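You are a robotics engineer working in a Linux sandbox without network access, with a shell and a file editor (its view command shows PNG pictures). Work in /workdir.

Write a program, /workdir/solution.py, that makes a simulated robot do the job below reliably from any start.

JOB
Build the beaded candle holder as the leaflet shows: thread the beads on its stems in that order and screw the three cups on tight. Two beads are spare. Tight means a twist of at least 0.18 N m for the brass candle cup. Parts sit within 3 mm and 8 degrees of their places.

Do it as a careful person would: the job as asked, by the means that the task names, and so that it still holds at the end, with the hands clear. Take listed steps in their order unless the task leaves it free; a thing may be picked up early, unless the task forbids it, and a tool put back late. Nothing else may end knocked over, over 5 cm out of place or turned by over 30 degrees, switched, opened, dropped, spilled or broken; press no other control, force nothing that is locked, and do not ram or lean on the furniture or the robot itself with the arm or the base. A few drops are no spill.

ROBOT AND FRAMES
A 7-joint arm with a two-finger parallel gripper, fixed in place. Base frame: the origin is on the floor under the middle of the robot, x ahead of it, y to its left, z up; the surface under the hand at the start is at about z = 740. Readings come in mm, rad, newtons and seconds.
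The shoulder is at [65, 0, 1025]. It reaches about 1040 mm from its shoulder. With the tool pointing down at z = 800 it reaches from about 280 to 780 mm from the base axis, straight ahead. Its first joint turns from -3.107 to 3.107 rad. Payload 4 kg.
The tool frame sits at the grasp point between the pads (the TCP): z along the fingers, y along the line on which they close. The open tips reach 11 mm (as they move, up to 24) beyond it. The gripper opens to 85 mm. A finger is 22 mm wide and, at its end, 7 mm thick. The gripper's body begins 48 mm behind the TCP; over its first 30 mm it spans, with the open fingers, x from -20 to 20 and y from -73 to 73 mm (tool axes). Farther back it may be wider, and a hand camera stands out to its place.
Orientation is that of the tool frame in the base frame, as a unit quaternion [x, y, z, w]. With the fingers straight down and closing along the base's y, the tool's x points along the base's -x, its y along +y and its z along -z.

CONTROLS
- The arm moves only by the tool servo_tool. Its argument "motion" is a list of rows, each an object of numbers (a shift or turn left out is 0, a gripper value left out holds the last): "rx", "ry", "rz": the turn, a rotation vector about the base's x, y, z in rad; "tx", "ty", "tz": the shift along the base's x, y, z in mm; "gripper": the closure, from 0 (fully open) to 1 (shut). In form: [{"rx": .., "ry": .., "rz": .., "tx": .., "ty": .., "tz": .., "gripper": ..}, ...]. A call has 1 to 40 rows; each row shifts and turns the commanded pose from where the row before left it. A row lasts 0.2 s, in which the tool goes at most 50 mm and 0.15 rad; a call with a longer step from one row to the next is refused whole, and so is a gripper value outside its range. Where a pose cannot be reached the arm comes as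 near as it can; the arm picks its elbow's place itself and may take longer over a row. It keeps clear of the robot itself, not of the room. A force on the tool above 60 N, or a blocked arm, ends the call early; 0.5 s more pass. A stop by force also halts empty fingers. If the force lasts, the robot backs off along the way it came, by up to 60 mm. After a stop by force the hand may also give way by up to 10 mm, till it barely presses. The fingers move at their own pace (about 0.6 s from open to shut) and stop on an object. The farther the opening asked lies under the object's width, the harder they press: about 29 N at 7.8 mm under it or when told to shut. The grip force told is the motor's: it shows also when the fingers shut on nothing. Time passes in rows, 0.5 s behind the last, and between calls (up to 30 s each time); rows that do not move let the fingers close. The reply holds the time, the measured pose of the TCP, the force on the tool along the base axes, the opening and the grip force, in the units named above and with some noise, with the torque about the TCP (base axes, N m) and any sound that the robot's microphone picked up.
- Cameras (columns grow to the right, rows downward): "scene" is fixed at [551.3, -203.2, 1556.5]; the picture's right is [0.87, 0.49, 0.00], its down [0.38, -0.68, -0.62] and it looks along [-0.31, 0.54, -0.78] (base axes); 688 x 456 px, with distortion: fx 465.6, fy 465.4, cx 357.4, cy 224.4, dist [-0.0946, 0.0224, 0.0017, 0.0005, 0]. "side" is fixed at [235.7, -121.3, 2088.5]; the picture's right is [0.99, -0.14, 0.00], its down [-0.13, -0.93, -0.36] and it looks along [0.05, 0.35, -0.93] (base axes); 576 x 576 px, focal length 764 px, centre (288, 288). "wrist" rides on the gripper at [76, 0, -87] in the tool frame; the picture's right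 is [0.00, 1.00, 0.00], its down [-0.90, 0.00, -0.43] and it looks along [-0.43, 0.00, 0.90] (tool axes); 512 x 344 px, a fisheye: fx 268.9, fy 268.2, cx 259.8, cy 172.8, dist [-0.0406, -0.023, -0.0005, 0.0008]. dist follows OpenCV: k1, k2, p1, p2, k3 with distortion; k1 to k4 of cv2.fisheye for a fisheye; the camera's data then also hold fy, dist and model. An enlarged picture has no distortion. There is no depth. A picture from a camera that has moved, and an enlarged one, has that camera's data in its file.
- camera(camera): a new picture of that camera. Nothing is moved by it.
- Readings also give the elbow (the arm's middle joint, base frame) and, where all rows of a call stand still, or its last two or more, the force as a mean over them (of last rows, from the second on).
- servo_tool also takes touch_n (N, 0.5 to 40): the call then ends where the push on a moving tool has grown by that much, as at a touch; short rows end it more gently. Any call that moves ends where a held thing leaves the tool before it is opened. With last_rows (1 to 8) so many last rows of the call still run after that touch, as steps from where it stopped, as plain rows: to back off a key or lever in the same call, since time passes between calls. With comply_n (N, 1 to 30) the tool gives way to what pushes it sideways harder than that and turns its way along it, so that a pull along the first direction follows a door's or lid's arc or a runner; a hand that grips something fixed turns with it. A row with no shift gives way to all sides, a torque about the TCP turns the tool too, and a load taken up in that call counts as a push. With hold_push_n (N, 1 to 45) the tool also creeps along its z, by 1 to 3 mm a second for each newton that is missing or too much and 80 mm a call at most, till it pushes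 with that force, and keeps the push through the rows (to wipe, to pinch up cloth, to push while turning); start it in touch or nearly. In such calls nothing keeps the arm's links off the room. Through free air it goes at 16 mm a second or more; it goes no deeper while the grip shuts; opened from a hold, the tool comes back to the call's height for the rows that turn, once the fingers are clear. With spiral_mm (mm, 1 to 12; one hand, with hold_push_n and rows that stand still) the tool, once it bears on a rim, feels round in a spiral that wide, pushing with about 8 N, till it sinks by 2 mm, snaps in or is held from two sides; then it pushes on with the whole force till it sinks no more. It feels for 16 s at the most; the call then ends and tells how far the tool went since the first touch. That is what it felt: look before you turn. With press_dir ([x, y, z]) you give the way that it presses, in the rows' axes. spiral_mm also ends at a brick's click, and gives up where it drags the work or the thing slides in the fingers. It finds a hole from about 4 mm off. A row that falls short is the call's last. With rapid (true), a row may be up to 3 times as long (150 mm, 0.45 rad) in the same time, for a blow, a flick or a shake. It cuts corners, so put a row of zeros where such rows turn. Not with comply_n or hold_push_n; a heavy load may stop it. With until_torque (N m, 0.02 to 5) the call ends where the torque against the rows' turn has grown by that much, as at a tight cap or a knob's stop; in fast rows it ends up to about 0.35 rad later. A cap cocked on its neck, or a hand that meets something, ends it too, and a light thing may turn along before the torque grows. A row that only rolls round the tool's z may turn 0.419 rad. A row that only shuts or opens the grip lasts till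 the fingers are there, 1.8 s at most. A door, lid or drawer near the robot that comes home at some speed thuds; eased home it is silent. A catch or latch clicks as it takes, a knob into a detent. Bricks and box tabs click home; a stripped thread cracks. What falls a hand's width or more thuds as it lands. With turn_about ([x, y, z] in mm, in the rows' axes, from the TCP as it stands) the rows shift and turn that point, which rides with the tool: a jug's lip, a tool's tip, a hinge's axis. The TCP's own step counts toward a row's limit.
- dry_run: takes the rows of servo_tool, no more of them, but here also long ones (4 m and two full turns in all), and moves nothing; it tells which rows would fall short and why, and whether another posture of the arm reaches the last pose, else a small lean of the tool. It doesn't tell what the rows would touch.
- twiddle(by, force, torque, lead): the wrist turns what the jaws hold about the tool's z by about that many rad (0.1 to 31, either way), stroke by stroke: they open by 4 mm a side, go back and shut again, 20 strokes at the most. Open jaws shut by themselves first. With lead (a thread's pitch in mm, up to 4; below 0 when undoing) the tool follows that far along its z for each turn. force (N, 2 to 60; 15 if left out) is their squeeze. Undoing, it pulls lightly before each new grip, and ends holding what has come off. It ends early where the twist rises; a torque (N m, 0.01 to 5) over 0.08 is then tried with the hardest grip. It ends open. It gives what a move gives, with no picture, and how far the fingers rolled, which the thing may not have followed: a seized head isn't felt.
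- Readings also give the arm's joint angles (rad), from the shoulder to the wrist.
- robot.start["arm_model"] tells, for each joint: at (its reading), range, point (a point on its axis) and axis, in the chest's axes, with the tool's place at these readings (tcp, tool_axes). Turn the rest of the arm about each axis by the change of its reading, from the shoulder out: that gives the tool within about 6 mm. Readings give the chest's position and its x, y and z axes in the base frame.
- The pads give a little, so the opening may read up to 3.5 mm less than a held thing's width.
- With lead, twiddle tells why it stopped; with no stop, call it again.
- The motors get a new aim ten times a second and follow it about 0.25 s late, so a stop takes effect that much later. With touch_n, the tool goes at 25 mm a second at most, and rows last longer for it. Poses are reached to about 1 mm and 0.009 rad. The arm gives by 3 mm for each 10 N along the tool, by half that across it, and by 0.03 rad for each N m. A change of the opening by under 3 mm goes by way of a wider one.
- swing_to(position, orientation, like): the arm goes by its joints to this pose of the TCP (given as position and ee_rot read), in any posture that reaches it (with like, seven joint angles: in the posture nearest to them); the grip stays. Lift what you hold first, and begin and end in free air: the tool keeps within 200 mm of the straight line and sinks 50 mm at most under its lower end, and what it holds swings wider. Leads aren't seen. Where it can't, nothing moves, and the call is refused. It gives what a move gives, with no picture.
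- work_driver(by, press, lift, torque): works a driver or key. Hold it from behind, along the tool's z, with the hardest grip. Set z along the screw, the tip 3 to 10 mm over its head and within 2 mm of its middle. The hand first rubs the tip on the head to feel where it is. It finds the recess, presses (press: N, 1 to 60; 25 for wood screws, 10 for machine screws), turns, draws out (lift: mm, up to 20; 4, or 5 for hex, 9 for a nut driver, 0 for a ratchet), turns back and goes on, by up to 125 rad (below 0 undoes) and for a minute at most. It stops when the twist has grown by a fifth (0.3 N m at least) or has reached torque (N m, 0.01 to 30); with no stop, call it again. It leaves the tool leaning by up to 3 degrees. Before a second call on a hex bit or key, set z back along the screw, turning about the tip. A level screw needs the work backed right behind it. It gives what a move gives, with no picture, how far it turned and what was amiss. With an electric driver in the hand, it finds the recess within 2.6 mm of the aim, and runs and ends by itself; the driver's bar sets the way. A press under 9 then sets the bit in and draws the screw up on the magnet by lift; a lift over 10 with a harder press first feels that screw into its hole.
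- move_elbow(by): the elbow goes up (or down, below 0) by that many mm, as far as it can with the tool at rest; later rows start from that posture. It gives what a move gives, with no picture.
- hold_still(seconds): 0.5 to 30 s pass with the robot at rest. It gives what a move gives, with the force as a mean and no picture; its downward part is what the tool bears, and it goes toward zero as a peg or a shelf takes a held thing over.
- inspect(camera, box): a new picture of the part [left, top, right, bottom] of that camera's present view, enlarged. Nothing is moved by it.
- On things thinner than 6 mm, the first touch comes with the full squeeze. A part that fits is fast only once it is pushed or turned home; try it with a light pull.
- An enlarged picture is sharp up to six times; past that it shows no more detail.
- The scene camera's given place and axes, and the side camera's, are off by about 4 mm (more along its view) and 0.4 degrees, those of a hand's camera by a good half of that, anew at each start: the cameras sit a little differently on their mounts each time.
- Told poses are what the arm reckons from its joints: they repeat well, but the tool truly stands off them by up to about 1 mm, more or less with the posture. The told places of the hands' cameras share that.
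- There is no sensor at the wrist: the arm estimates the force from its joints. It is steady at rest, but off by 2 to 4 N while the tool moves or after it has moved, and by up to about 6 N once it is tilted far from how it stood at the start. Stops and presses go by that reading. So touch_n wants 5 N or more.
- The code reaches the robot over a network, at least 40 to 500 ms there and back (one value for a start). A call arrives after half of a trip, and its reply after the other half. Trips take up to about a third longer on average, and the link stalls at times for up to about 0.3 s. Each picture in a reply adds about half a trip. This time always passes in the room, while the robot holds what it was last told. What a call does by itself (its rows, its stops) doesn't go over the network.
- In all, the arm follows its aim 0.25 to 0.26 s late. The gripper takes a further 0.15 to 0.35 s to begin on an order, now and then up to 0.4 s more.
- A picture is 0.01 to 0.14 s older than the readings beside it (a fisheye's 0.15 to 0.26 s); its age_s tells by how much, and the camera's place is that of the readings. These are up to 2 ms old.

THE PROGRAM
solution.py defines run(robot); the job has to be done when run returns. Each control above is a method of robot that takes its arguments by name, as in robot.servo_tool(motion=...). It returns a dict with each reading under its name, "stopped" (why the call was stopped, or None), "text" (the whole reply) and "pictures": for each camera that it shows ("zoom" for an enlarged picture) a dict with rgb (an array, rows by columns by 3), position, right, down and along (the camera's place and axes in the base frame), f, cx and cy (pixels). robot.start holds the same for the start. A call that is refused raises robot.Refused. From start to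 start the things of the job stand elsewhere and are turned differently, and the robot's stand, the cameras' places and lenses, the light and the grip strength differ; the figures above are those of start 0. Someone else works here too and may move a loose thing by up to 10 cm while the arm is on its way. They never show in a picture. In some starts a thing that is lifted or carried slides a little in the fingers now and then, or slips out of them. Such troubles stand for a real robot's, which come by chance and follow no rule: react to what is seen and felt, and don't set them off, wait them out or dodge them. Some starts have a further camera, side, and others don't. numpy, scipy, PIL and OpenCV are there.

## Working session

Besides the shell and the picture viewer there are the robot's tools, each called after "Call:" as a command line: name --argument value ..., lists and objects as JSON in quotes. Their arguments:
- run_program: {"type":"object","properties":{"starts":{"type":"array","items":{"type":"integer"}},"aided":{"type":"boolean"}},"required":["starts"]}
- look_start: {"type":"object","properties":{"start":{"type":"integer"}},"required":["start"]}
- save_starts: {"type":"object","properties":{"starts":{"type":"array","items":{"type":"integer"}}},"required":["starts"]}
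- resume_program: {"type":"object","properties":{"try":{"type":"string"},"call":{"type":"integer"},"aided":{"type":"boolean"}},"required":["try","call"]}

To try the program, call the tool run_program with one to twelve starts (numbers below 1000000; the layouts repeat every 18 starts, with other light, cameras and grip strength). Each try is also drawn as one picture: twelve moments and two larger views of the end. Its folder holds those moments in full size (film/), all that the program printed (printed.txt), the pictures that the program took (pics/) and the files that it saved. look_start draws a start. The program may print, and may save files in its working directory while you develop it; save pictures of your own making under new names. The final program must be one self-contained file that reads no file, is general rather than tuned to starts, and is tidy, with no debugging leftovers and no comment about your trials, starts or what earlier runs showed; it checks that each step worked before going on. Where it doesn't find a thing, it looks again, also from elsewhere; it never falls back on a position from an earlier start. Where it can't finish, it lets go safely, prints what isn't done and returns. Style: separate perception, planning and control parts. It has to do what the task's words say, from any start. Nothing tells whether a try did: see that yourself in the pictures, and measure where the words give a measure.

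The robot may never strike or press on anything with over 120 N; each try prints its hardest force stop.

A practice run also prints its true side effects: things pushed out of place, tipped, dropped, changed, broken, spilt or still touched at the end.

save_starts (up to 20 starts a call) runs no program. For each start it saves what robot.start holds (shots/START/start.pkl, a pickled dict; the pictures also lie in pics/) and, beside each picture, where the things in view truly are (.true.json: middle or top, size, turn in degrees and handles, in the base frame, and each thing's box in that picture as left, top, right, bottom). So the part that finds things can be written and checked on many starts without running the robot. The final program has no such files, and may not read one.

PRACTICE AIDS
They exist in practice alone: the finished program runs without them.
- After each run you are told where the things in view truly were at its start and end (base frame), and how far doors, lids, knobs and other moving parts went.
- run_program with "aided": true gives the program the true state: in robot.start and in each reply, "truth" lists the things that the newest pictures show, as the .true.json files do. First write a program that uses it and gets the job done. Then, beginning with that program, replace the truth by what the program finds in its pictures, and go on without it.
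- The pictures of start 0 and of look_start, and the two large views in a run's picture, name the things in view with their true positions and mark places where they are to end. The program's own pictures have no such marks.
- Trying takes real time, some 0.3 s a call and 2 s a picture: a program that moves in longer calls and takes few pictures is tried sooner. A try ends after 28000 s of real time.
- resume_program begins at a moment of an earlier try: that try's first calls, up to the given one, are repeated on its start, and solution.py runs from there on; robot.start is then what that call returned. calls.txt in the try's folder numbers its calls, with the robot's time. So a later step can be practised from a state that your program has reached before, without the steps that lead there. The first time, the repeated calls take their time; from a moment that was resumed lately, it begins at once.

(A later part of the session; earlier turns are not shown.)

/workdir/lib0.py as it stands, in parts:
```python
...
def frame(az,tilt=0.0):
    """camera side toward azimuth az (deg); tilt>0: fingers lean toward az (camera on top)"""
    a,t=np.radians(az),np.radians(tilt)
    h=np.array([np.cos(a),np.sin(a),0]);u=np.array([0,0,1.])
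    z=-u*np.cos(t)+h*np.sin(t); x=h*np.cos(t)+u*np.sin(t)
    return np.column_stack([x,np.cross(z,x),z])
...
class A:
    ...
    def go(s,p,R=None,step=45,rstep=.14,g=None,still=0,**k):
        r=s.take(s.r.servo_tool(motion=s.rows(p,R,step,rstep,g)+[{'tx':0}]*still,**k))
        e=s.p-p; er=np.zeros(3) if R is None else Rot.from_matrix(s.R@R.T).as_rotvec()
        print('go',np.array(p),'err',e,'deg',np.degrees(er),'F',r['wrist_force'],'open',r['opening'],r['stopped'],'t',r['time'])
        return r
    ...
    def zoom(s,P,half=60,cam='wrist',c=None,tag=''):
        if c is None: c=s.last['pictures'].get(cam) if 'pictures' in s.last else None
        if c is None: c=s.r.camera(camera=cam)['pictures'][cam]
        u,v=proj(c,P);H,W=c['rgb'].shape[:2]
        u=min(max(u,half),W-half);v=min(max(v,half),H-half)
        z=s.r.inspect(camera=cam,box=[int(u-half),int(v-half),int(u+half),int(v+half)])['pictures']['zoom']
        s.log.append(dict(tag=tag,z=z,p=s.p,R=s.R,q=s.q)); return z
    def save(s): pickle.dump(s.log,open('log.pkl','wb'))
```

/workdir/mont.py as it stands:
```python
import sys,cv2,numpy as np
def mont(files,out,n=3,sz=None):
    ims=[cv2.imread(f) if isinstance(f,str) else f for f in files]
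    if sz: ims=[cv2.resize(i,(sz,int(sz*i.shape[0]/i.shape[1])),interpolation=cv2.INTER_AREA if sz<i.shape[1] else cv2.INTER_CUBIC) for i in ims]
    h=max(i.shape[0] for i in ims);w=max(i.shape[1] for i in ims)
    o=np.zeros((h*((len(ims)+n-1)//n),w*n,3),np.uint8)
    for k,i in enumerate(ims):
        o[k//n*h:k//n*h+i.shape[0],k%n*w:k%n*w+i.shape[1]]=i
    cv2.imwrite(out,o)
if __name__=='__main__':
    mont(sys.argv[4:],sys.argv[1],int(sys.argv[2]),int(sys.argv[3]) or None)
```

```bash
cd /workdir; d=$(ls -d runs/*|tail -1); grep -v -e '^chest' -e '^elbow' -e '^joint a' -e '^ee_rot' $d/printed.txt | cut -c1-300 | head -70;   python3 mont.py v/a.png 4 400 $d/pics/*_zoom.png $(ls $d/pics/*_wrist.png | tail -n +3| head -1)
```

```text
go [ 150  380 1000] err [-0.2  0.  -0.2] deg [0.02 0.26 0.03] F [0.3, 0.9, 0.5] open 85.0 None t 4.0
go [ 150  380 1000] err [-0.3  0.1  0.1] deg [ 0.24 -0.27  0.18] F [0.9, 1.4, -0.2] open 85.0 None t 4.7
go [ 150  380 1000] err [0.2 0.5 0.3] deg [-0.21 -0.09 -0.23] F [0.2, 0.8, -0.4] open 85.0 None t 5.5
go [ 150  380 1000] err [-0.3 -0.1 -0.3] deg [-0.17 -0.19 -0.23] F [-0.1, 0.8, -0.3] open 85.0 None t 6.2
{'tx': 0} [149.8 379.9 999.5] [0.925, 0.381, 0.0, 0.002]
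{'tx': 0} [149.8 379.9 999.5] [0.925, 0.381, 0.001, 0.002]
{'tx': 0.3} [149.8 379.9 999.6] [0.925, 0.381, 0.001, 0.002]
{'tx': 0.3} [149.8 379.9 999.5] [0.925, 0.381, 0.001, 0.002]
{'tx': 0.3} [151.2 379.5 999.5] [0.925, 0.381, 0.0, 0.002]
{'tx': -0.3} [151.1 379.6 999.6] [0.925, 0.381, 0.001, 0.002]
{'tx': -0.3} [150.  379.  999.5] [0.925, 0.381, 0.001, 0.002]
{'tx': -0.3} [149.5 379.9 999.6] [0.925, 0.381, 0.0, 0.002]
{'ty': 0.5} [149.6 379.8 999.5] [0.925, 0.381, 0.0, 0.002]
{'ty': 0.5} [149.6 379.8 999.5] [0.925, 0.381, 0.001, 0.002]
{'ty': -0.5} [149.6 379.9 999.5] [0.925, 0.381, 0.001, 0.002]
{'ty': -0.5} [149.6 379.9 999.5] [0.925, 0.381, 0.001, 0.002]
{'tz': -5} [149.9 379.9 994.7] [0.925, 0.381, 0.0, 0.002]
{'tz': -5} [149.9 379.7 989.8] [0.925, 0.381, 0.0, 0.002]
{'tz': -5} [150.4 379.3 984.4] [0.925, 0.381, 0.0, 0.002]
{'tz': 5} [149.9 379.8 989.7] [0.925, 0.381, 0.001, 0.002]
[149.9 379.7 989.9] [0.925, 0.381, 0.001, 0.002]
go [281. 344. 850.] err [ 0.3 -0.6 -0.4] deg [0.08 0.41 0.39] F [1.0, 1.2, -0.6] open 51.1 None t 21.4
go [281. 344. 767.] err [-1.   0.4 -0.2] deg [ 0.04 -0.11 -0.08] F [0.9, 0.6, 0.4] open 51.1 None t 23.0
grip 0.5 42.0 0.0 [0.7, 0.8, -0.1] [280.3 344.6 767.2]
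grip 1.0 26.9 29.3 [0.8, 0.7, 0.3] [280.3 344.7 767.2]
go [281. 344. 950.] err [-0.1 -0.7  0.5] deg [-0.21 -0.09  0.03] F [0.7, 0.9, -0.5] open 26.9 None t 27.6
go [360.  448.2 917. ] err [ 0.5  0.6 -0.5] deg [-0.18  0.42 -0.08] F [-0.1, 0.4, -0.2] open 26.9 None t 28.9
go [360.  448.2 907. ] err [-0.7 -0.2  0.7] deg [ 0.19 -0.17 -0.08] F [0.5, -0.1, 0.2] open 26.9 None t 29.9
go [360.  448.2 907. ] err [ 0.1  0.3 -0.2] deg [ 0.26 -0.02 -0.08] F [-0.5, 0.0, 2.8] open 26.9 None t 30.7
go [360.  448.2 892. ] err [ 0.1  0.  14.9] deg [ 0.19 -0.17 -0.08] F [-0.1, 0.5, 1.5] open 26.9 stopped in row 4: the force on the tool changed by as much as was asked; the commanded pose now lies on the row's line, as far along as the tool got t 32.1
time: 32.1
position: [360.1, 448.2, 906.9]
wrist_force: [-0.1, 0.5, 1.5]
moment: [-0.22, -0.16, 0.23]
opening: 26.9
grasp_force: 29.0
joints allow a turn about the tool's z of: [3.491, -4.014]
stopped in row 4: the force on the tool changed by as much as was asked; the commanded pose now lies on the row's line, as far along as the tool got
go [360.  448.2 842. ] err [ 0.   0.2 64.8] deg [ 0.19 -0.17 -0.08] F [0.9, 0.4, 1.2] open 26.9 stopped in row 2: the force on the tool changed by as much as was asked; the commanded pose now lies on the row's line, as far along as the tool got t 33.3
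time: 33.3
position: [360.0, 448.4, 906.8]
wrist_force: [0.9, 0.4, 1.2]
moment: [-0.21, -0.14, 0.27]
opening: 26.9
grasp_force: 28.8
joints allow a turn about the tool's z of: [3.491, -4.014]
stopped in row 2: the force on the tool changed by as much as was asked; the commanded pose now lies on the row's line, as far along as the tool got
grip 0.5 42.3 0.0 [1.0, 0.8, 0.6] [360.  448.4 906.8]
time: 34.6
position: [360.0, 448.4, 906.8]
wrist_force: [1.0, 0.8, 0.6]
mean force: [1.06, 0.65, 0.67]
moment: [-0.22, -0.22, 0.24]
opening: 42.3
grasp_force: 0.0
joints allow a turn about the tool's z of: [3.491, -4.014]
heard: thud
go [360.  448.2 950. ] err [ 0.4 -0.2 -0.4] deg [-0.3   0.12  0.28] F [1.5, 1.4, -0.7] open 42.3 None t 35.5
```

View /workdir/v/a.png

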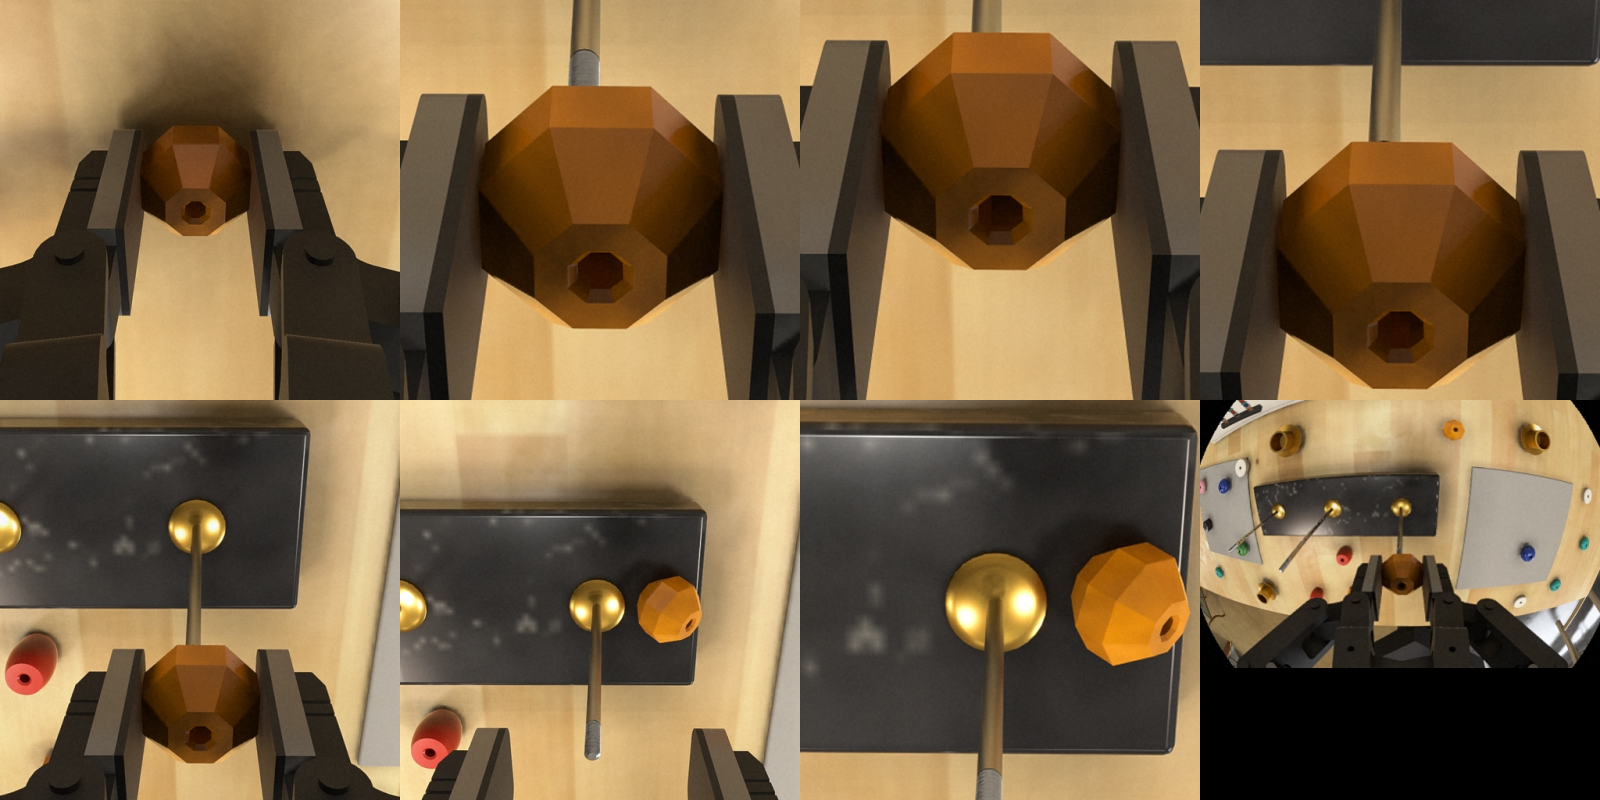

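```bash
cd /workdir; cat > exp.py <<'E'
import sys
def run(robot):
    sys.stdout=open('log.txt','w')
    a=A(robot)
    P=np.array([27,540,760.])
    a.go([30,500,950],frame(90))
    a.go([30,540,880],frame(90)); a.zoom(P,86,tag='cup')
    a.go([30,540,820],frame(90)); a.zoom(P,60,tag='cup')
    a.go([30,540,830],frame(20)); a.zoom(P,60,tag='cup')
    a.go([30,540,830],frame(160)); a.zoom(P,60,tag='cup')
    a.go([30,560,830],frame(90,30)); a.zoom(P,60,tag='cup')
    a.go([30,640,850],frame(90,-25)); a.zoom(P,60,tag='cup')
    a.go([30,640,800],frame(90,-30)); a.zoom(P,60,tag='cup')
    a.go([54,700,850],frame(90,10))
    a.go([54,724,800],frame(90,10)); a.zoom([54,724,755],43,tag='black')
    a.go([54,700,850],frame(90,10))
    a.go([100,450,1050],frame(90,0))
    a.go([480,150,1050],frame(11,0))
    a.go([480,150,1150],frame(11,-25),g=0.7)
    c=robot.camera(camera='scene')['pictures']['scene']
    a.zoom(a.p-a.R[:,2]*80,130,cam='scene',c=c,tag='hand')
    a.go([480,150,1150],frame(101,-25),g=0.7)
    a.zoom(a.p-a.R[:,2]*80,130,cam='scene',c=c,tag='hand')
    a.save(); sys.stdout.flush()
E
cat lib0.py exp.py > solution.py
```

```text
(no output)
```

Call:
run_program --starts '[0]'

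```text
start 0: the program ran to its end; ended at 32 s after 34 calls; force stops 0; side effects: none; picture: runs/006_start0/film.png
truly, at the start (base frame, mm): orange bicone bead middle [281.0, 344.0, 751.0], turned 22.0 degrees; white disc bead middle [232.0, 678.0, 750.0], turned 116.0 degrees; blue round bead middle [125.0, 379.0, 751.0], turned 150.0 degrees; teal wheel bead middle [-65.0, 660.0, 748.0], turned -27.0 degrees; red barrel bead middle [287.0, 253.0, 754.0], turned -98.0 degrees; black drum bead middle [54.0, 724.0, 755.0], turned 71.0 degrees; white disc bead middle [623.0, 233.0, 745.0], turned 174.0 degrees; red barrel bead middle [138.0, 439.0, 754.0], turned 135.0 degrees; teal wheel bead middle [576.0, 138.0, 748.0], turned 131.0 degrees; orange bicone bead middle [198.0, 396.0, 751.0], turned 176.0 degrees; blue round bead middle [179.0, 700.0, 756.0], turned -155.0 degrees; orange bicone bead middle [468.0, 473.0, 751.0], turned -136.0 degrees; white disc bead middle [386.0, 144.0, 745.0], turned -176.0 degrees; blue round bead middle [448.0, 254.0, 756.0], turned -29.0 degrees; teal wheel bead middle [470.0, 105.0, 748.0], turned -137.0 degrees; red barrel bead middle [246.0, 453.0, 754.0], turned -145.0 degrees
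truly, at the end (base frame, mm): orange bicone bead middle [281.0, 344.0, 751.0], turned 22.0 degrees; white disc bead middle [232.0, 678.0, 750.0], turned 116.0 degrees; blue round bead middle [125.0, 379.0, 751.0], turned 150.0 degrees; teal wheel bead middle [-65.0, 660.0, 748.0], turned -27.0 degrees; red barrel bead middle [287.0, 253.0, 754.0], turned -98.0 degrees; black drum bead middle [54.0, 724.0, 755.0], turned 71.0 degrees; white disc bead middle [623.0, 233.0, 745.0], turned 174.0 degrees; red barrel bead middle [138.0, 439.0, 754.0], turned 135.0 degrees; teal wheel bead middle [576.0, 138.0, 748.0], turned 131.0 degrees; orange bicone bead middle [198.0, 396.0, 751.0], turned 176.0 degrees; blue round bead middle [179.0, 700.0, 756.0], turned -155.0 degrees; orange bicone bead middle [468.0, 473.0, 751.0], turned -136.0 degrees; white disc bead middle [386.0, 144.0, 745.0], turned -176.0 degrees; blue round bead middle [448.0, 254.0, 756.0], turned -29.0 degrees; teal wheel bead middle [470.0, 105.0, 748.0], turned -137.0 degrees; red barrel bead middle [246.0, 453.0, 754.0], turned -145.0 degrees
```

```bash
cd /workdir; d=$(ls -d runs/*|tail -1); cut -c1-200 $d/log.txt | grep -v None;   python3 mont.py v/a.png 4 500 $d/pics/*_zoom.png
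```

```text
(no output)
```

View /workdir/v/a.png

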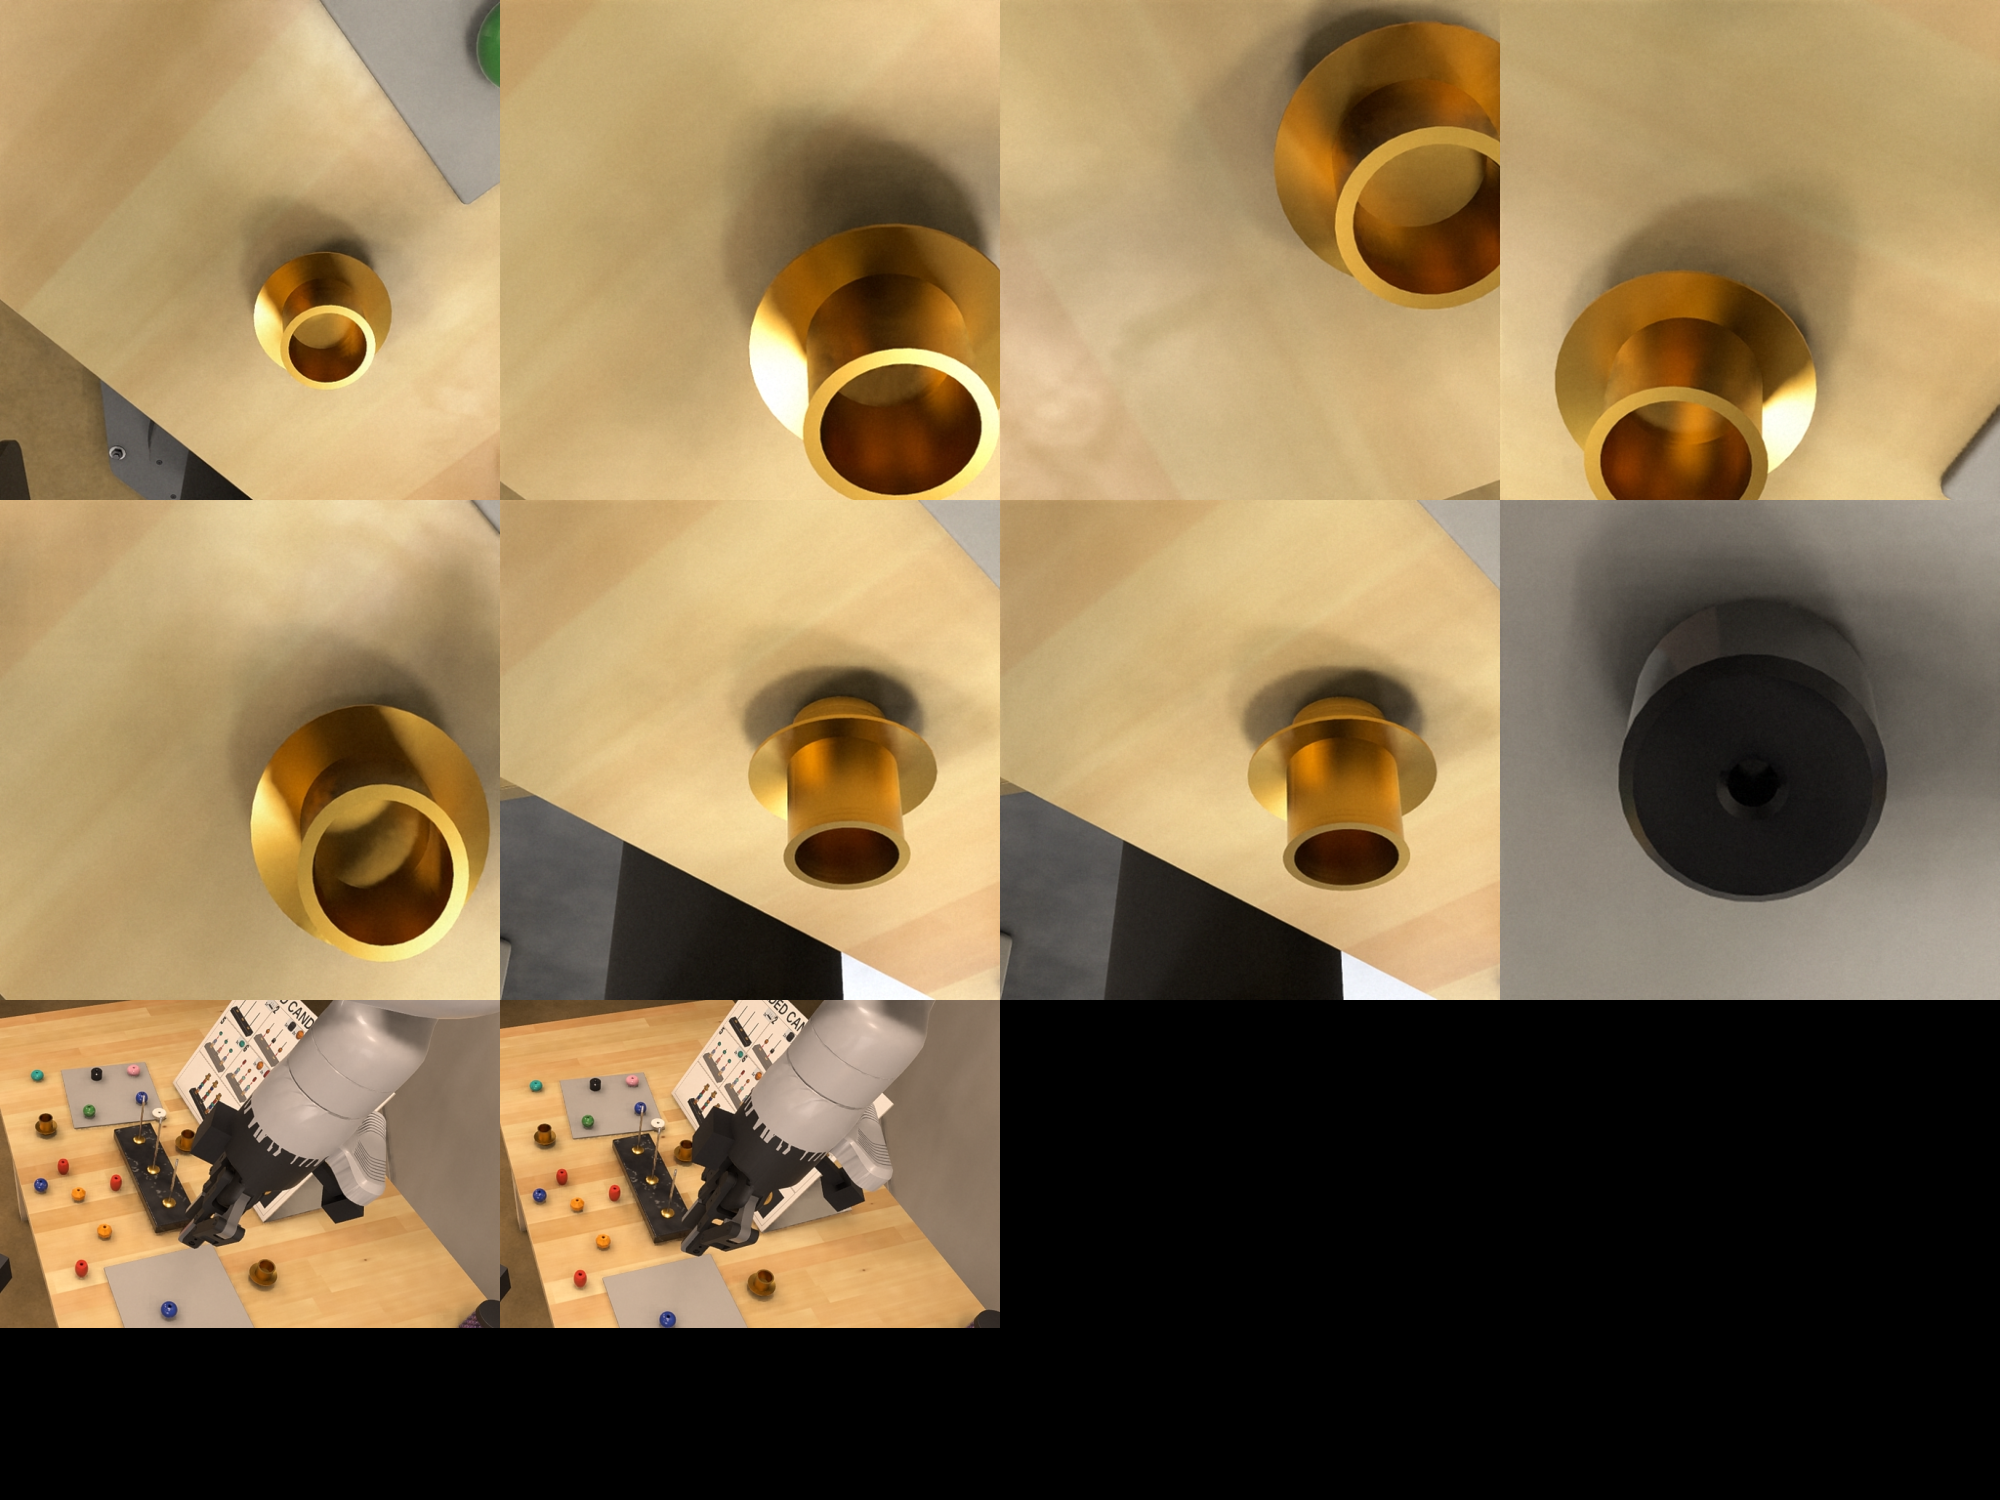

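```bash
cd /workdir; d=$(ls -d runs/*|tail -1); cut -c1-260 $d/log.txt; cat $d/calls.txt | tr '\n' ';' | cut -c1-900
```

```text
go [ 30 500 950] err [-0.2  0.3 -0.6] deg [ 0.08  0.4  -0.4 ] F [0.3, 1.2, 0.6] open 85.0 None t 2.9
go [ 30 540 880] err [0.3 0.2 0.8] deg [-0.24 -0.24  0.32] F [0.6, 1.0, 0.2] open 85.0 None t 3.9
go [ 30 540 820] err [-0.1  0.2  0.4] deg [ 0.24 -0.08 -0.16] F [1.1, 1.3, 0.7] open 85.0 None t 5.0
go [ 30 540 830] err [-0.5  0.1  0.1] deg [-0.11 -0.02  0.28] F [0.5, 0.6, -0.5] open 85.0 None t 7.5
go [ 30 540 830] err [0.3 0.  0. ] deg [-0.13 -0.09 -0.04] F [0.8, 0.6, -0.3] open 85.0 None t 11.8
go [ 30 560 830] err [ 0.3 -0.6 -0.6] deg [ 0.08  0.16 -0.29] F [0.8, 0.2, 0.8] open 85.0 None t 14.7
go [ 30 640 850] err [  0.3 -11.1  -2.5] deg [ 7.18 -0.03  0.26] F [1.0, 1.4, -1.5] open 85.0 None t 17.7
go [ 30 640 800] err [  0.3 -10.9  46.3] deg [12.18  0.14  0.21] F [1.4, 1.3, -0.8] open 85.0 None t 18.8
go [ 54 700 850] err [-0.1  0.7 -0.4] deg [-0.51  0.09 -0.07] F [0.1, 0.9, 0.3] open 85.0 None t 20.5
go [ 54 724 800] err [ 0.3 -0.4 -0.3] deg [ 0.14 -0.07 -0.09] F [1.2, 0.7, 0.4] open 85.0 None t 21.4
go [ 54 700 850] err [-0.1  0.1  0. ] deg [ 0.3  -0.07 -0.09] F [0.0, 1.1, 1.2] open 85.0 None t 22.7
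go [ 100  450 1050] err [ 0.5 -0.7  0.2] deg [0.08 0.08 0.32] F [0.8, 0.6, 1.3] open 85.0 None t 25.0
go [ 480  150 1050] err [-0.7  0.7 -0.3] deg [-0.15  0.33 -0.09] F [0.0, 0.6, -0.4] open 85.0 None t 28.5
go [ 480  150 1150] err [  0.1  -0.8 -23.6] deg [ 1.28 -6.25  0.04] F [0.2, 0.1, 0.4] open 25.5 None t 30.7
go [ 480  150 1150] err [ -0.1  -0.4 -18. ] deg [  6.05  -3.73 -79.24] F [0.7, 1.4, -0.7] open 25.5 None t 32.1
1 2.9 s servo_tool;2 3.9 s servo_tool;3 3.9 s camera;4 4.0 s inspect;5 5.0 s servo_tool;6 5.0 s camera;7 5.1 s inspect;8 7.5 s servo_tool;9 7.5 s camera;10 7.6 s inspect;11 11.8 s servo_tool;12 11.8 s camera;13 11.9 s inspect;14 14.7 s servo_tool;15 14.7 s camera;16 14.8 s inspect;17 17.7 s servo_tool;18 17.8 s camera;19 17.8 s inspect;20 18.8 s servo_tool;21 18.9 s camera;22 18.9 s inspect;23 20.5 s servo_tool;24 21.4 s servo_tool;25 21.5 s camera;26 21.5 s inspect;27 22.7 s servo_tool;28 25.0 s servo_tool;29 28.5 s servo_tool;30 30.7 s servo_tool;31 30.7 s camera;32 30.8 s inspect;33 32.1 s servo_tool;34 32.1 s inspect;
```

```bash
cd /workdir; mkdir -p src
cat > exp.py <<'E'
import sys
def run(robot):
    sys.stdout=open('log.txt','w')
    a=A(robot); S=np.array([60,0.]); out=[]
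    def polar(az,r,z): return np.r_[S+r*np.array([np.cos(np.radians(az)),np.sin(np.radians(az))]),z]
    az0=np.degrees(np.arctan2(a.p[1],a.p[0]-60))
    print(a.q)
    p=polar(az0,450,1100)
    a.go(p,frame(az0+(180-az0)/2,0)); print(a.q)
    a.go(p,frame(az0,0)); print(a.q)
    seq=[-10,20,50,80,105]
    if az0>45: seq=seq[::-1]
    def arc(az0,az1,r,z,t):
        n=int(abs(az1-az0)/40)+1
        for k in range(1,n+1):
            az=az0+(az1-az0)*k/n; a.go(polar(az,r,z),frame(az,t),still=1)
        print(a.q,a.last['elbow'])
    for az in seq:
        arc(az0,az,520,1100,30); az0=az
        r=robot.camera(camera='wrist'); out.append(dict(pic=r['pictures']['wrist'],p=a.p,R=a.R,tag='high'))
    pickle.dump(out,open('log.pkl','wb')); sys.stdout.flush()
E
cat lib0.py exp.py > solution.py
```

```text
(no output)
```

Call:
run_program --starts '[3,4,6,16]'

```text
start 3: the program ran to its end; ended at 21 s after 13 calls; force stops 0; side effects: none; picture: runs/007_start3/film.png
truly, at the start (base frame, mm): orange bicone bead middle [480.0, 211.0, 751.0], turned 18.0 degrees; white disc bead middle [682.0, 388.0, 745.0], turned -64.0 degrees; blue round bead middle [378.0, 663.0, 751.0], turned 83.0 degrees; teal wheel bead middle [425.0, 436.0, 748.0], turned 171.0 degrees; red barrel bead middle [656.0, 266.0, 754.0], turned -45.0 degrees; black drum bead middle [361.0, 375.0, 750.0], turned 69.0 degrees; white disc bead middle [368.0, 101.0, 745.0], turned -43.0 degrees; red barrel bead middle [494.0, 499.0, 754.0], turned 121.0 degrees; teal wheel bead middle [747.0, -16.0, 748.0], turned 135.0 degrees; orange bicone bead middle [388.0, 268.0, 751.0], turned -3.0 degrees; blue round bead middle [662.0, 689.0, 751.0], turned 26.0 degrees; orange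 bicone bead middle [648.0, 213.0, 751.0], turned -74.0 degrees; white disc bead middle [523.0, -22.0, 750.0], turned 76.0 degrees; blue round bead middle [661.0, 68.0, 751.0], turned 132.0 degrees; teal wheel bead middle [524.0, 155.0, 753.0], turned -24.0 degrees; red barrel bead middle [477.0, 99.0, 759.0], turned -76.0 degrees
truly, at the end (base frame, mm): orange bicone bead middle [480.0, 211.0, 751.0], turned 18.0 degrees; white disc bead middle [682.0, 388.0, 745.0], turned -64.0 degrees; blue round bead middle [378.0, 663.0, 751.0], turned 83.0 degrees; teal wheel bead middle [425.0, 436.0, 748.0], turned 171.0 degrees; red barrel bead middle [656.0, 266.0, 754.0], turned -45.0 degrees; white disc bead middle [368.0, 101.0, 745.0], turned -43.0 degrees; red barrel bead middle [494.0, 499.0, 754.0], turned 121.0 degrees; teal wheel bead middle [747.0, -16.0, 748.0], turned 135.0 degrees; orange bicone bead middle [388.0, 268.0, 751.0], turned -3.0 degrees; blue round bead middle [662.0, 689.0, 751.0], turned 26.0 degrees; orange bicone bead middle [648.0, 213.0, 751.0], turned -74.0 degrees; white disc bead middle [523.0, -22.0, 750.0], turned 76.0 degrees; blue round bead middle [661.0, 68.0, 751.0], turned 132.0 degrees; teal wheel bead middle [524.0, 155.0, 753.0], turned -24.0 degrees; red barrel bead middle [477.0, 99.0, 759.0], turned -76.0 degrees; brass candle cup middle [462.0, 281.0, 759.0], turned -94.0 degrees

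start 4: the program ran to its end; ended at 17 s after 12 calls; force stops 0; side effects: none; picture: runs/007_start4/film.png
truly, at the start (base frame, mm): orange bicone bead middle [502.0, 585.0, 751.0], turned 84.0 degrees; white disc bead middle [177.0, 796.0, 750.0], turned -116.0 degrees; blue round bead middle [57.0, 696.0, 751.0], turned -7.0 degrees; teal wheel bead middle [227.0, 654.0, 751.0], turned -32.0 degrees; red barrel bead middle [378.0, 344.0, 754.0], turned 104.0 degrees; black drum bead middle [104.0, 663.0, 750.0], turned -45.0 degrees; white disc bead middle [418.0, 390.0, 745.0], turned -17.0 degrees; red barrel bead middle [173.0, 711.0, 759.0], turned 122.0 degrees; teal wheel bead middle [761.0, 228.0, 748.0], turned -171.0 degrees; orange bicone bead middle [565.0, 501.0, 751.0], turned 150.0 degrees; blue round bead middle [454.0, 613.0, 751.0], turned 154.0 degrees; orange bicone bead middle [631.0, 449.0, 751.0], turned 52.0 degrees; white disc bead middle [649.0, 380.0, 745.0], turned -47.0 degrees; blue round bead middle [564.0, 225.0, 756.0], turned -104.0 degrees; teal wheel bead middle [719.0, 146.0, 748.0], turned -56.0 degrees; red barrel bead middle [769.0, 306.0, 754.0], turned 142.0 degrees
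truly, at the end (base frame, mm): orange bicone bead middle [502.0, 585.0, 751.0], turned 84.0 degrees; white disc bead middle [177.0, 796.0, 750.0], turned -116.0 degrees; blue round bead middle [57.0, 696.0, 751.0], turned -7.0 degrees; teal wheel bead middle [227.0, 654.0, 751.0], turned -32.0 degrees; red barrel bead middle [378.0, 344.0, 754.0], turned 104.0 degrees; black drum bead middle [104.0, 663.0, 750.0], turned -45.0 degrees; white disc bead middle [418.0, 390.0, 745.0], turned -17.0 degrees; red barrel bead middle [173.0, 711.0, 759.0], turned 122.0 degrees; teal wheel bead middle [761.0, 228.0, 748.0], turned -171.0 degrees; orange bicone bead middle [565.0, 501.0, 751.0], turned 150.0 degrees; blue round bead middle [454.0, 613.0, 751.0], turned 154.0 degrees; orange bicone bead middle [631.0, 449.0, 751.0], turned 52.0 degrees; white disc bead middle [649.0, 380.0, 745.0], turned -47.0 degrees; blue round bead middle [564.0, 225.0, 756.0], turned -104.0 degrees; teal wheel bead middle [719.0, 146.0, 748.0], turned -56.0 degrees; red barrel bead middle [769.0, 306.0, 754.0], turned 142.0 degrees

start 6: the program ran to its end; ended at 20 s after 12 calls; force stops 0; side effects: none; picture: runs/007_start6/film.png
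truly, at the start (base frame, mm): orange bicone bead middle [671.0, 149.0, 751.0], turned -18.0 degrees; white disc bead middle [471.0, 222.0, 745.0], turned -120.0 degrees; blue round bead middle [479.0, 149.0, 751.0], turned 79.0 degrees; teal wheel bead middle [380.0, 282.0, 748.0], turned 16.0 degrees; red barrel bead middle [365.0, 58.0, 754.0], turned 56.0 degrees; black drum bead middle [476.0, 617.0, 750.0], turned 148.0 degrees; white disc bead middle [416.0, -128.0, 749.0], turned -15.0 degrees; red barrel bead middle [415.0, 603.0, 754.0], turned 46.0 degrees; teal wheel bead middle [472.0, -107.0, 753.0], turned 79.0 degrees; orange bicone bead middle [584.0, 426.0, 756.0], turned -109.0 degrees; blue round bead middle [675.0, 599.0, 751.0], turned -102.0 degrees; orange bicone bead middle [371.0, -230.0, 751.0], turned 55.0 degrees; white disc bead middle [652.0, 42.0, 745.0], turned -35.0 degrees; blue round bead middle [425.0, 40.0, 751.0], turned 40.0 degrees; teal wheel bead middle [719.0, -143.0, 748.0], turned 101.0 degrees; red barrel bead middle [548.0, -273.0, 754.0], turned -91.0 degrees
truly, at the end (base frame, mm): orange bicone bead middle [671.0, 149.0, 751.0], turned -18.0 degrees; white disc bead middle [471.0, 222.0, 745.0], turned -120.0 degrees; blue round bead middle [479.0, 149.0, 751.0], turned 79.0 degrees; teal wheel bead middle [380.0, 282.0, 748.0], turned 16.0 degrees; red barrel bead middle [365.0, 58.0, 754.0], turned 56.0 degrees; black drum bead middle [476.0, 617.0, 750.0], turned 148.0 degrees; white disc bead middle [416.0, -128.0, 749.0], turned -15.0 degrees; red barrel bead middle [415.0, 603.0, 754.0], turned 46.0 degrees; teal wheel bead middle [472.0, -107.0, 753.0], turned 79.0 degrees; orange bicone bead middle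 [584.0, 426.0, 756.0], turned -109.0 degrees; blue round bead middle [675.0, 599.0, 751.0], turned -102.0 degrees; orange bicone bead middle [371.0, -230.0, 751.0], turned 55.0 degrees; white disc bead middle [652.0, 42.0, 745.0], turned -35.0 degrees; blue round bead middle [425.0, 40.0, 751.0], turned 40.0 degrees; teal wheel bead middle [719.0, -143.0, 748.0], turned 101.0 degrees; red barrel bead middle [548.0, -273.0, 754.0], turned -91.0 degrees

start 16: the program ran to its end; ended at 16 s after 12 calls; force stops 0; side effects: none; picture: runs/007_start16/film.png
truly, at the start (base frame, mm): orange bicone bead middle [236.0, 279.0, 751.0], turned -116.0 degrees; white disc bead middle [64.0, 533.0, 750.0], turned 169.0 degrees; blue round bead middle [3.0, 706.0, 751.0], turned -72.0 degrees; teal wheel bead middle [210.0, 598.0, 753.0], turned -73.0 degrees; red barrel bead middle [549.0, 173.0, 759.0], turned -127.0 degrees; black drum bead middle [163.0, 365.0, 750.0], turned 150.0 degrees; white disc bead middle [357.0, 288.0, 745.0], turned 93.0 degrees; red barrel bead middle [-4.0, 518.0, 754.0], turned 134.0 degrees; teal wheel bead middle [380.0, 133.0, 748.0], turned 51.0 degrees; orange bicone bead middle [368.0, 637.0, 751.0], turned 38.0 degrees; blue round bead middle [76.0, 466.0, 751.0], turned -104.0 degrees; orange bicone bead middle [606.0, 92.0, 751.0], turned -136.0 degrees; white disc bead middle [479.0, 165.0, 750.0], turned 11.0 degrees; blue round bead middle [299.0, 244.0, 751.0], turned -153.0 degrees; teal wheel bead middle [633.0, 48.0, 748.0], turned -142.0 degrees; red barrel bead middle [667.0, 111.0, 754.0], turned 28.0 degrees
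truly, at the end (base frame, mm): orange bicone bead middle [236.0, 279.0, 751.0], turned -116.0 degrees; white disc bead middle [64.0, 533.0, 750.0], turned 169.0 degrees; blue round bead middle [3.0, 706.0, 751.0], turned -72.0 degrees; teal wheel bead middle [210.0, 598.0, 753.0], turned -73.0 degrees; red barrel bead middle [549.0, 173.0, 759.0], turned -127.0 degrees; black drum bead middle [163.0, 365.0, 750.0], turned 150.0 degrees; white disc bead middle [357.0, 288.0, 745.0], turned 93.0 degrees; red barrel bead middle [-4.0, 518.0, 754.0], turned 134.0 degrees; teal wheel bead middle [380.0, 133.0, 748.0], turned 51.0 degrees; orange bicone bead middle [368.0, 637.0, 751.0], turned 38.0 degrees; blue round bead middle [76.0, 466.0, 751.0], turned -104.0 degrees; orange bicone bead middle [606.0, 92.0, 751.0], turned -136.0 degrees; white disc bead middle [479.0, 165.0, 750.0], turned 11.0 degrees; blue round bead middle [299.0, 244.0, 751.0], turned -153.0 degrees; teal wheel bead middle [633.0, 48.0, 748.0], turned -142.0 degrees; red barrel bead middle [667.0, 111.0, 754.0], turned 28.0 degrees
```

```bash
cd /workdir; for s in 4 16; do cut -c1-100 runs/007_start$s/log.txt; done;   python3 mont.py v/a.png 5 400 $(ls runs/007_*/pics/*_wrist.png | grep -v 000_)
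```

```text
[-0.77  0.73 -1.65  1.52  0.73  1.66  2.31]
go [ 508.46   37.21 1100.  ] err [0.04 0.39 0.1 ] deg [-0.    0.16  0.14] F [0.9, 1.7, 0.1] open 85.
[-0.55  0.55 -1.15  1.26  0.49  1.63  1.11]
go [ 508.46   37.21 1100.  ] err [ 0.04  0.59 -0.6 ] deg [ 0.    0.   -0.39] F [0.7, 0.2, -0.5] open
[-0.38  0.42 -0.75  1.27  0.28  1.56 -0.25]
go [ 572.1  -90.3 1100. ] err [-0.9 -1.3  0.3] deg [-0.39  0.37  0.03] F [-1.4, 1.7, -0.7] open 85.1
[-0.76  0.2  -0.7   1.64  0.24  0.84 -0.19] [114.0, -59.9, 1437.9]
go [ 548.64  177.85 1100.  ] err [0.56 1.85 0.1 ] deg [ 0.32 -0.19 -0.13] F [0.1, 1.9, -3.4] open 85
[-0.37  0.24 -0.9   1.64  0.32  0.84 -0.27] [145.1, -40.9, 1435.0]
go [ 394.25  398.34 1100.  ] err [-0.05 -0.74  0.2 ] deg [0.03 0.16 0.41] F [0.0, 0.8, 1.4] open 85.
[ 0.04  0.28 -1.05  1.64  0.41  0.87 -0.33] [172.1, -3.2, 1431.2]
go [ 150.3  512.1 1100. ] err [-0.8 -0.1 -0.2] deg [-0.14 -0.08 -0.02] F [0.2, 2.6, -0.7] open 85.1 
[ 0.53  0.32 -1.15  1.64  0.5   0.89 -0.41] [173.1, 54.9, 1426.9]
go [ -74.59  502.28 1100.  ] err [ 0.49 -0.28 -0.1 ] deg [ 0.36 -0.24 -0.44] F [2.1, 1.5, -1.1] open
[ 0.93  0.34 -1.23  1.65  0.57  0.9  -0.47] [150.1, 103.0, 1423.0]
[ 2.29 -0.82  1.44  1.54  0.82  1.68  2.36]
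go [ 510.      0.53 1100.  ] err [-0.1  -0.03  1.2 ] deg [-0.08  0.08  0.05] F [0.1, 2.2, -0.8] open
[ 2.4  -0.56  1.86  1.31  0.54  1.65  1.13]
go [ 510.      0.53 1100.  ] err [-0.5   0.17 -0.6 ] deg [ 0.11 -0.11 -0.07] F [1.6, 1.4, -0.9] open
[ 2.54 -0.41  2.26  1.31  0.32  1.55 -0.24]
go [ 572.1  -90.3 1100. ] err [-0.  -0.1 -0.5] deg [-0.11  0.35 -0.13] F [0.6, 0.2, -1.9] open 85.3 
[ 2.19 -0.18  2.28  1.68  0.22  0.83 -0.15] [114.9, -50.1, 1438.8]
go [ 548.64  177.85 1100.  ] err [-0.04  0.45  0.1 ] deg [ 0.09 -0.37 -0.07] F [1.0, 1.6, -0.5] open
[ 2.57 -0.21  2.09  1.7   0.31  0.82 -0.23] [137.9, -32.1, 1437.0]
go [ 394.25  398.34 1100.  ] err [-0.05  0.16  0.4 ] deg [-0.15  0.11  0.21] F [1.5, 1.5, -2.5] open
[ 3.   -0.28  1.9   1.69  0.45  0.87 -0.34] [173.0, -2.0, 1430.0]
go [ 150.3  512.1 1100. ] err [133.6 -61.1   2.3] deg [  0.39  -0.14 -16.45] F [0.7, -0.6, -2.4] ope
[ 3.06 -0.38  1.58  1.74  0.65  0.94 -0.54] [212.0, -0.0, 1417.1]
go [ -74.59  502.28 1100.  ] err [270.19 -38.08   3.4 ] deg [  0.74  -0.03 -31.19] F [2.4, 3.0, -0.7
[ 3.06 -0.22  1.58  1.79  0.39  0.83 -0.32] [145.9, 4.9, 1437.1]
```

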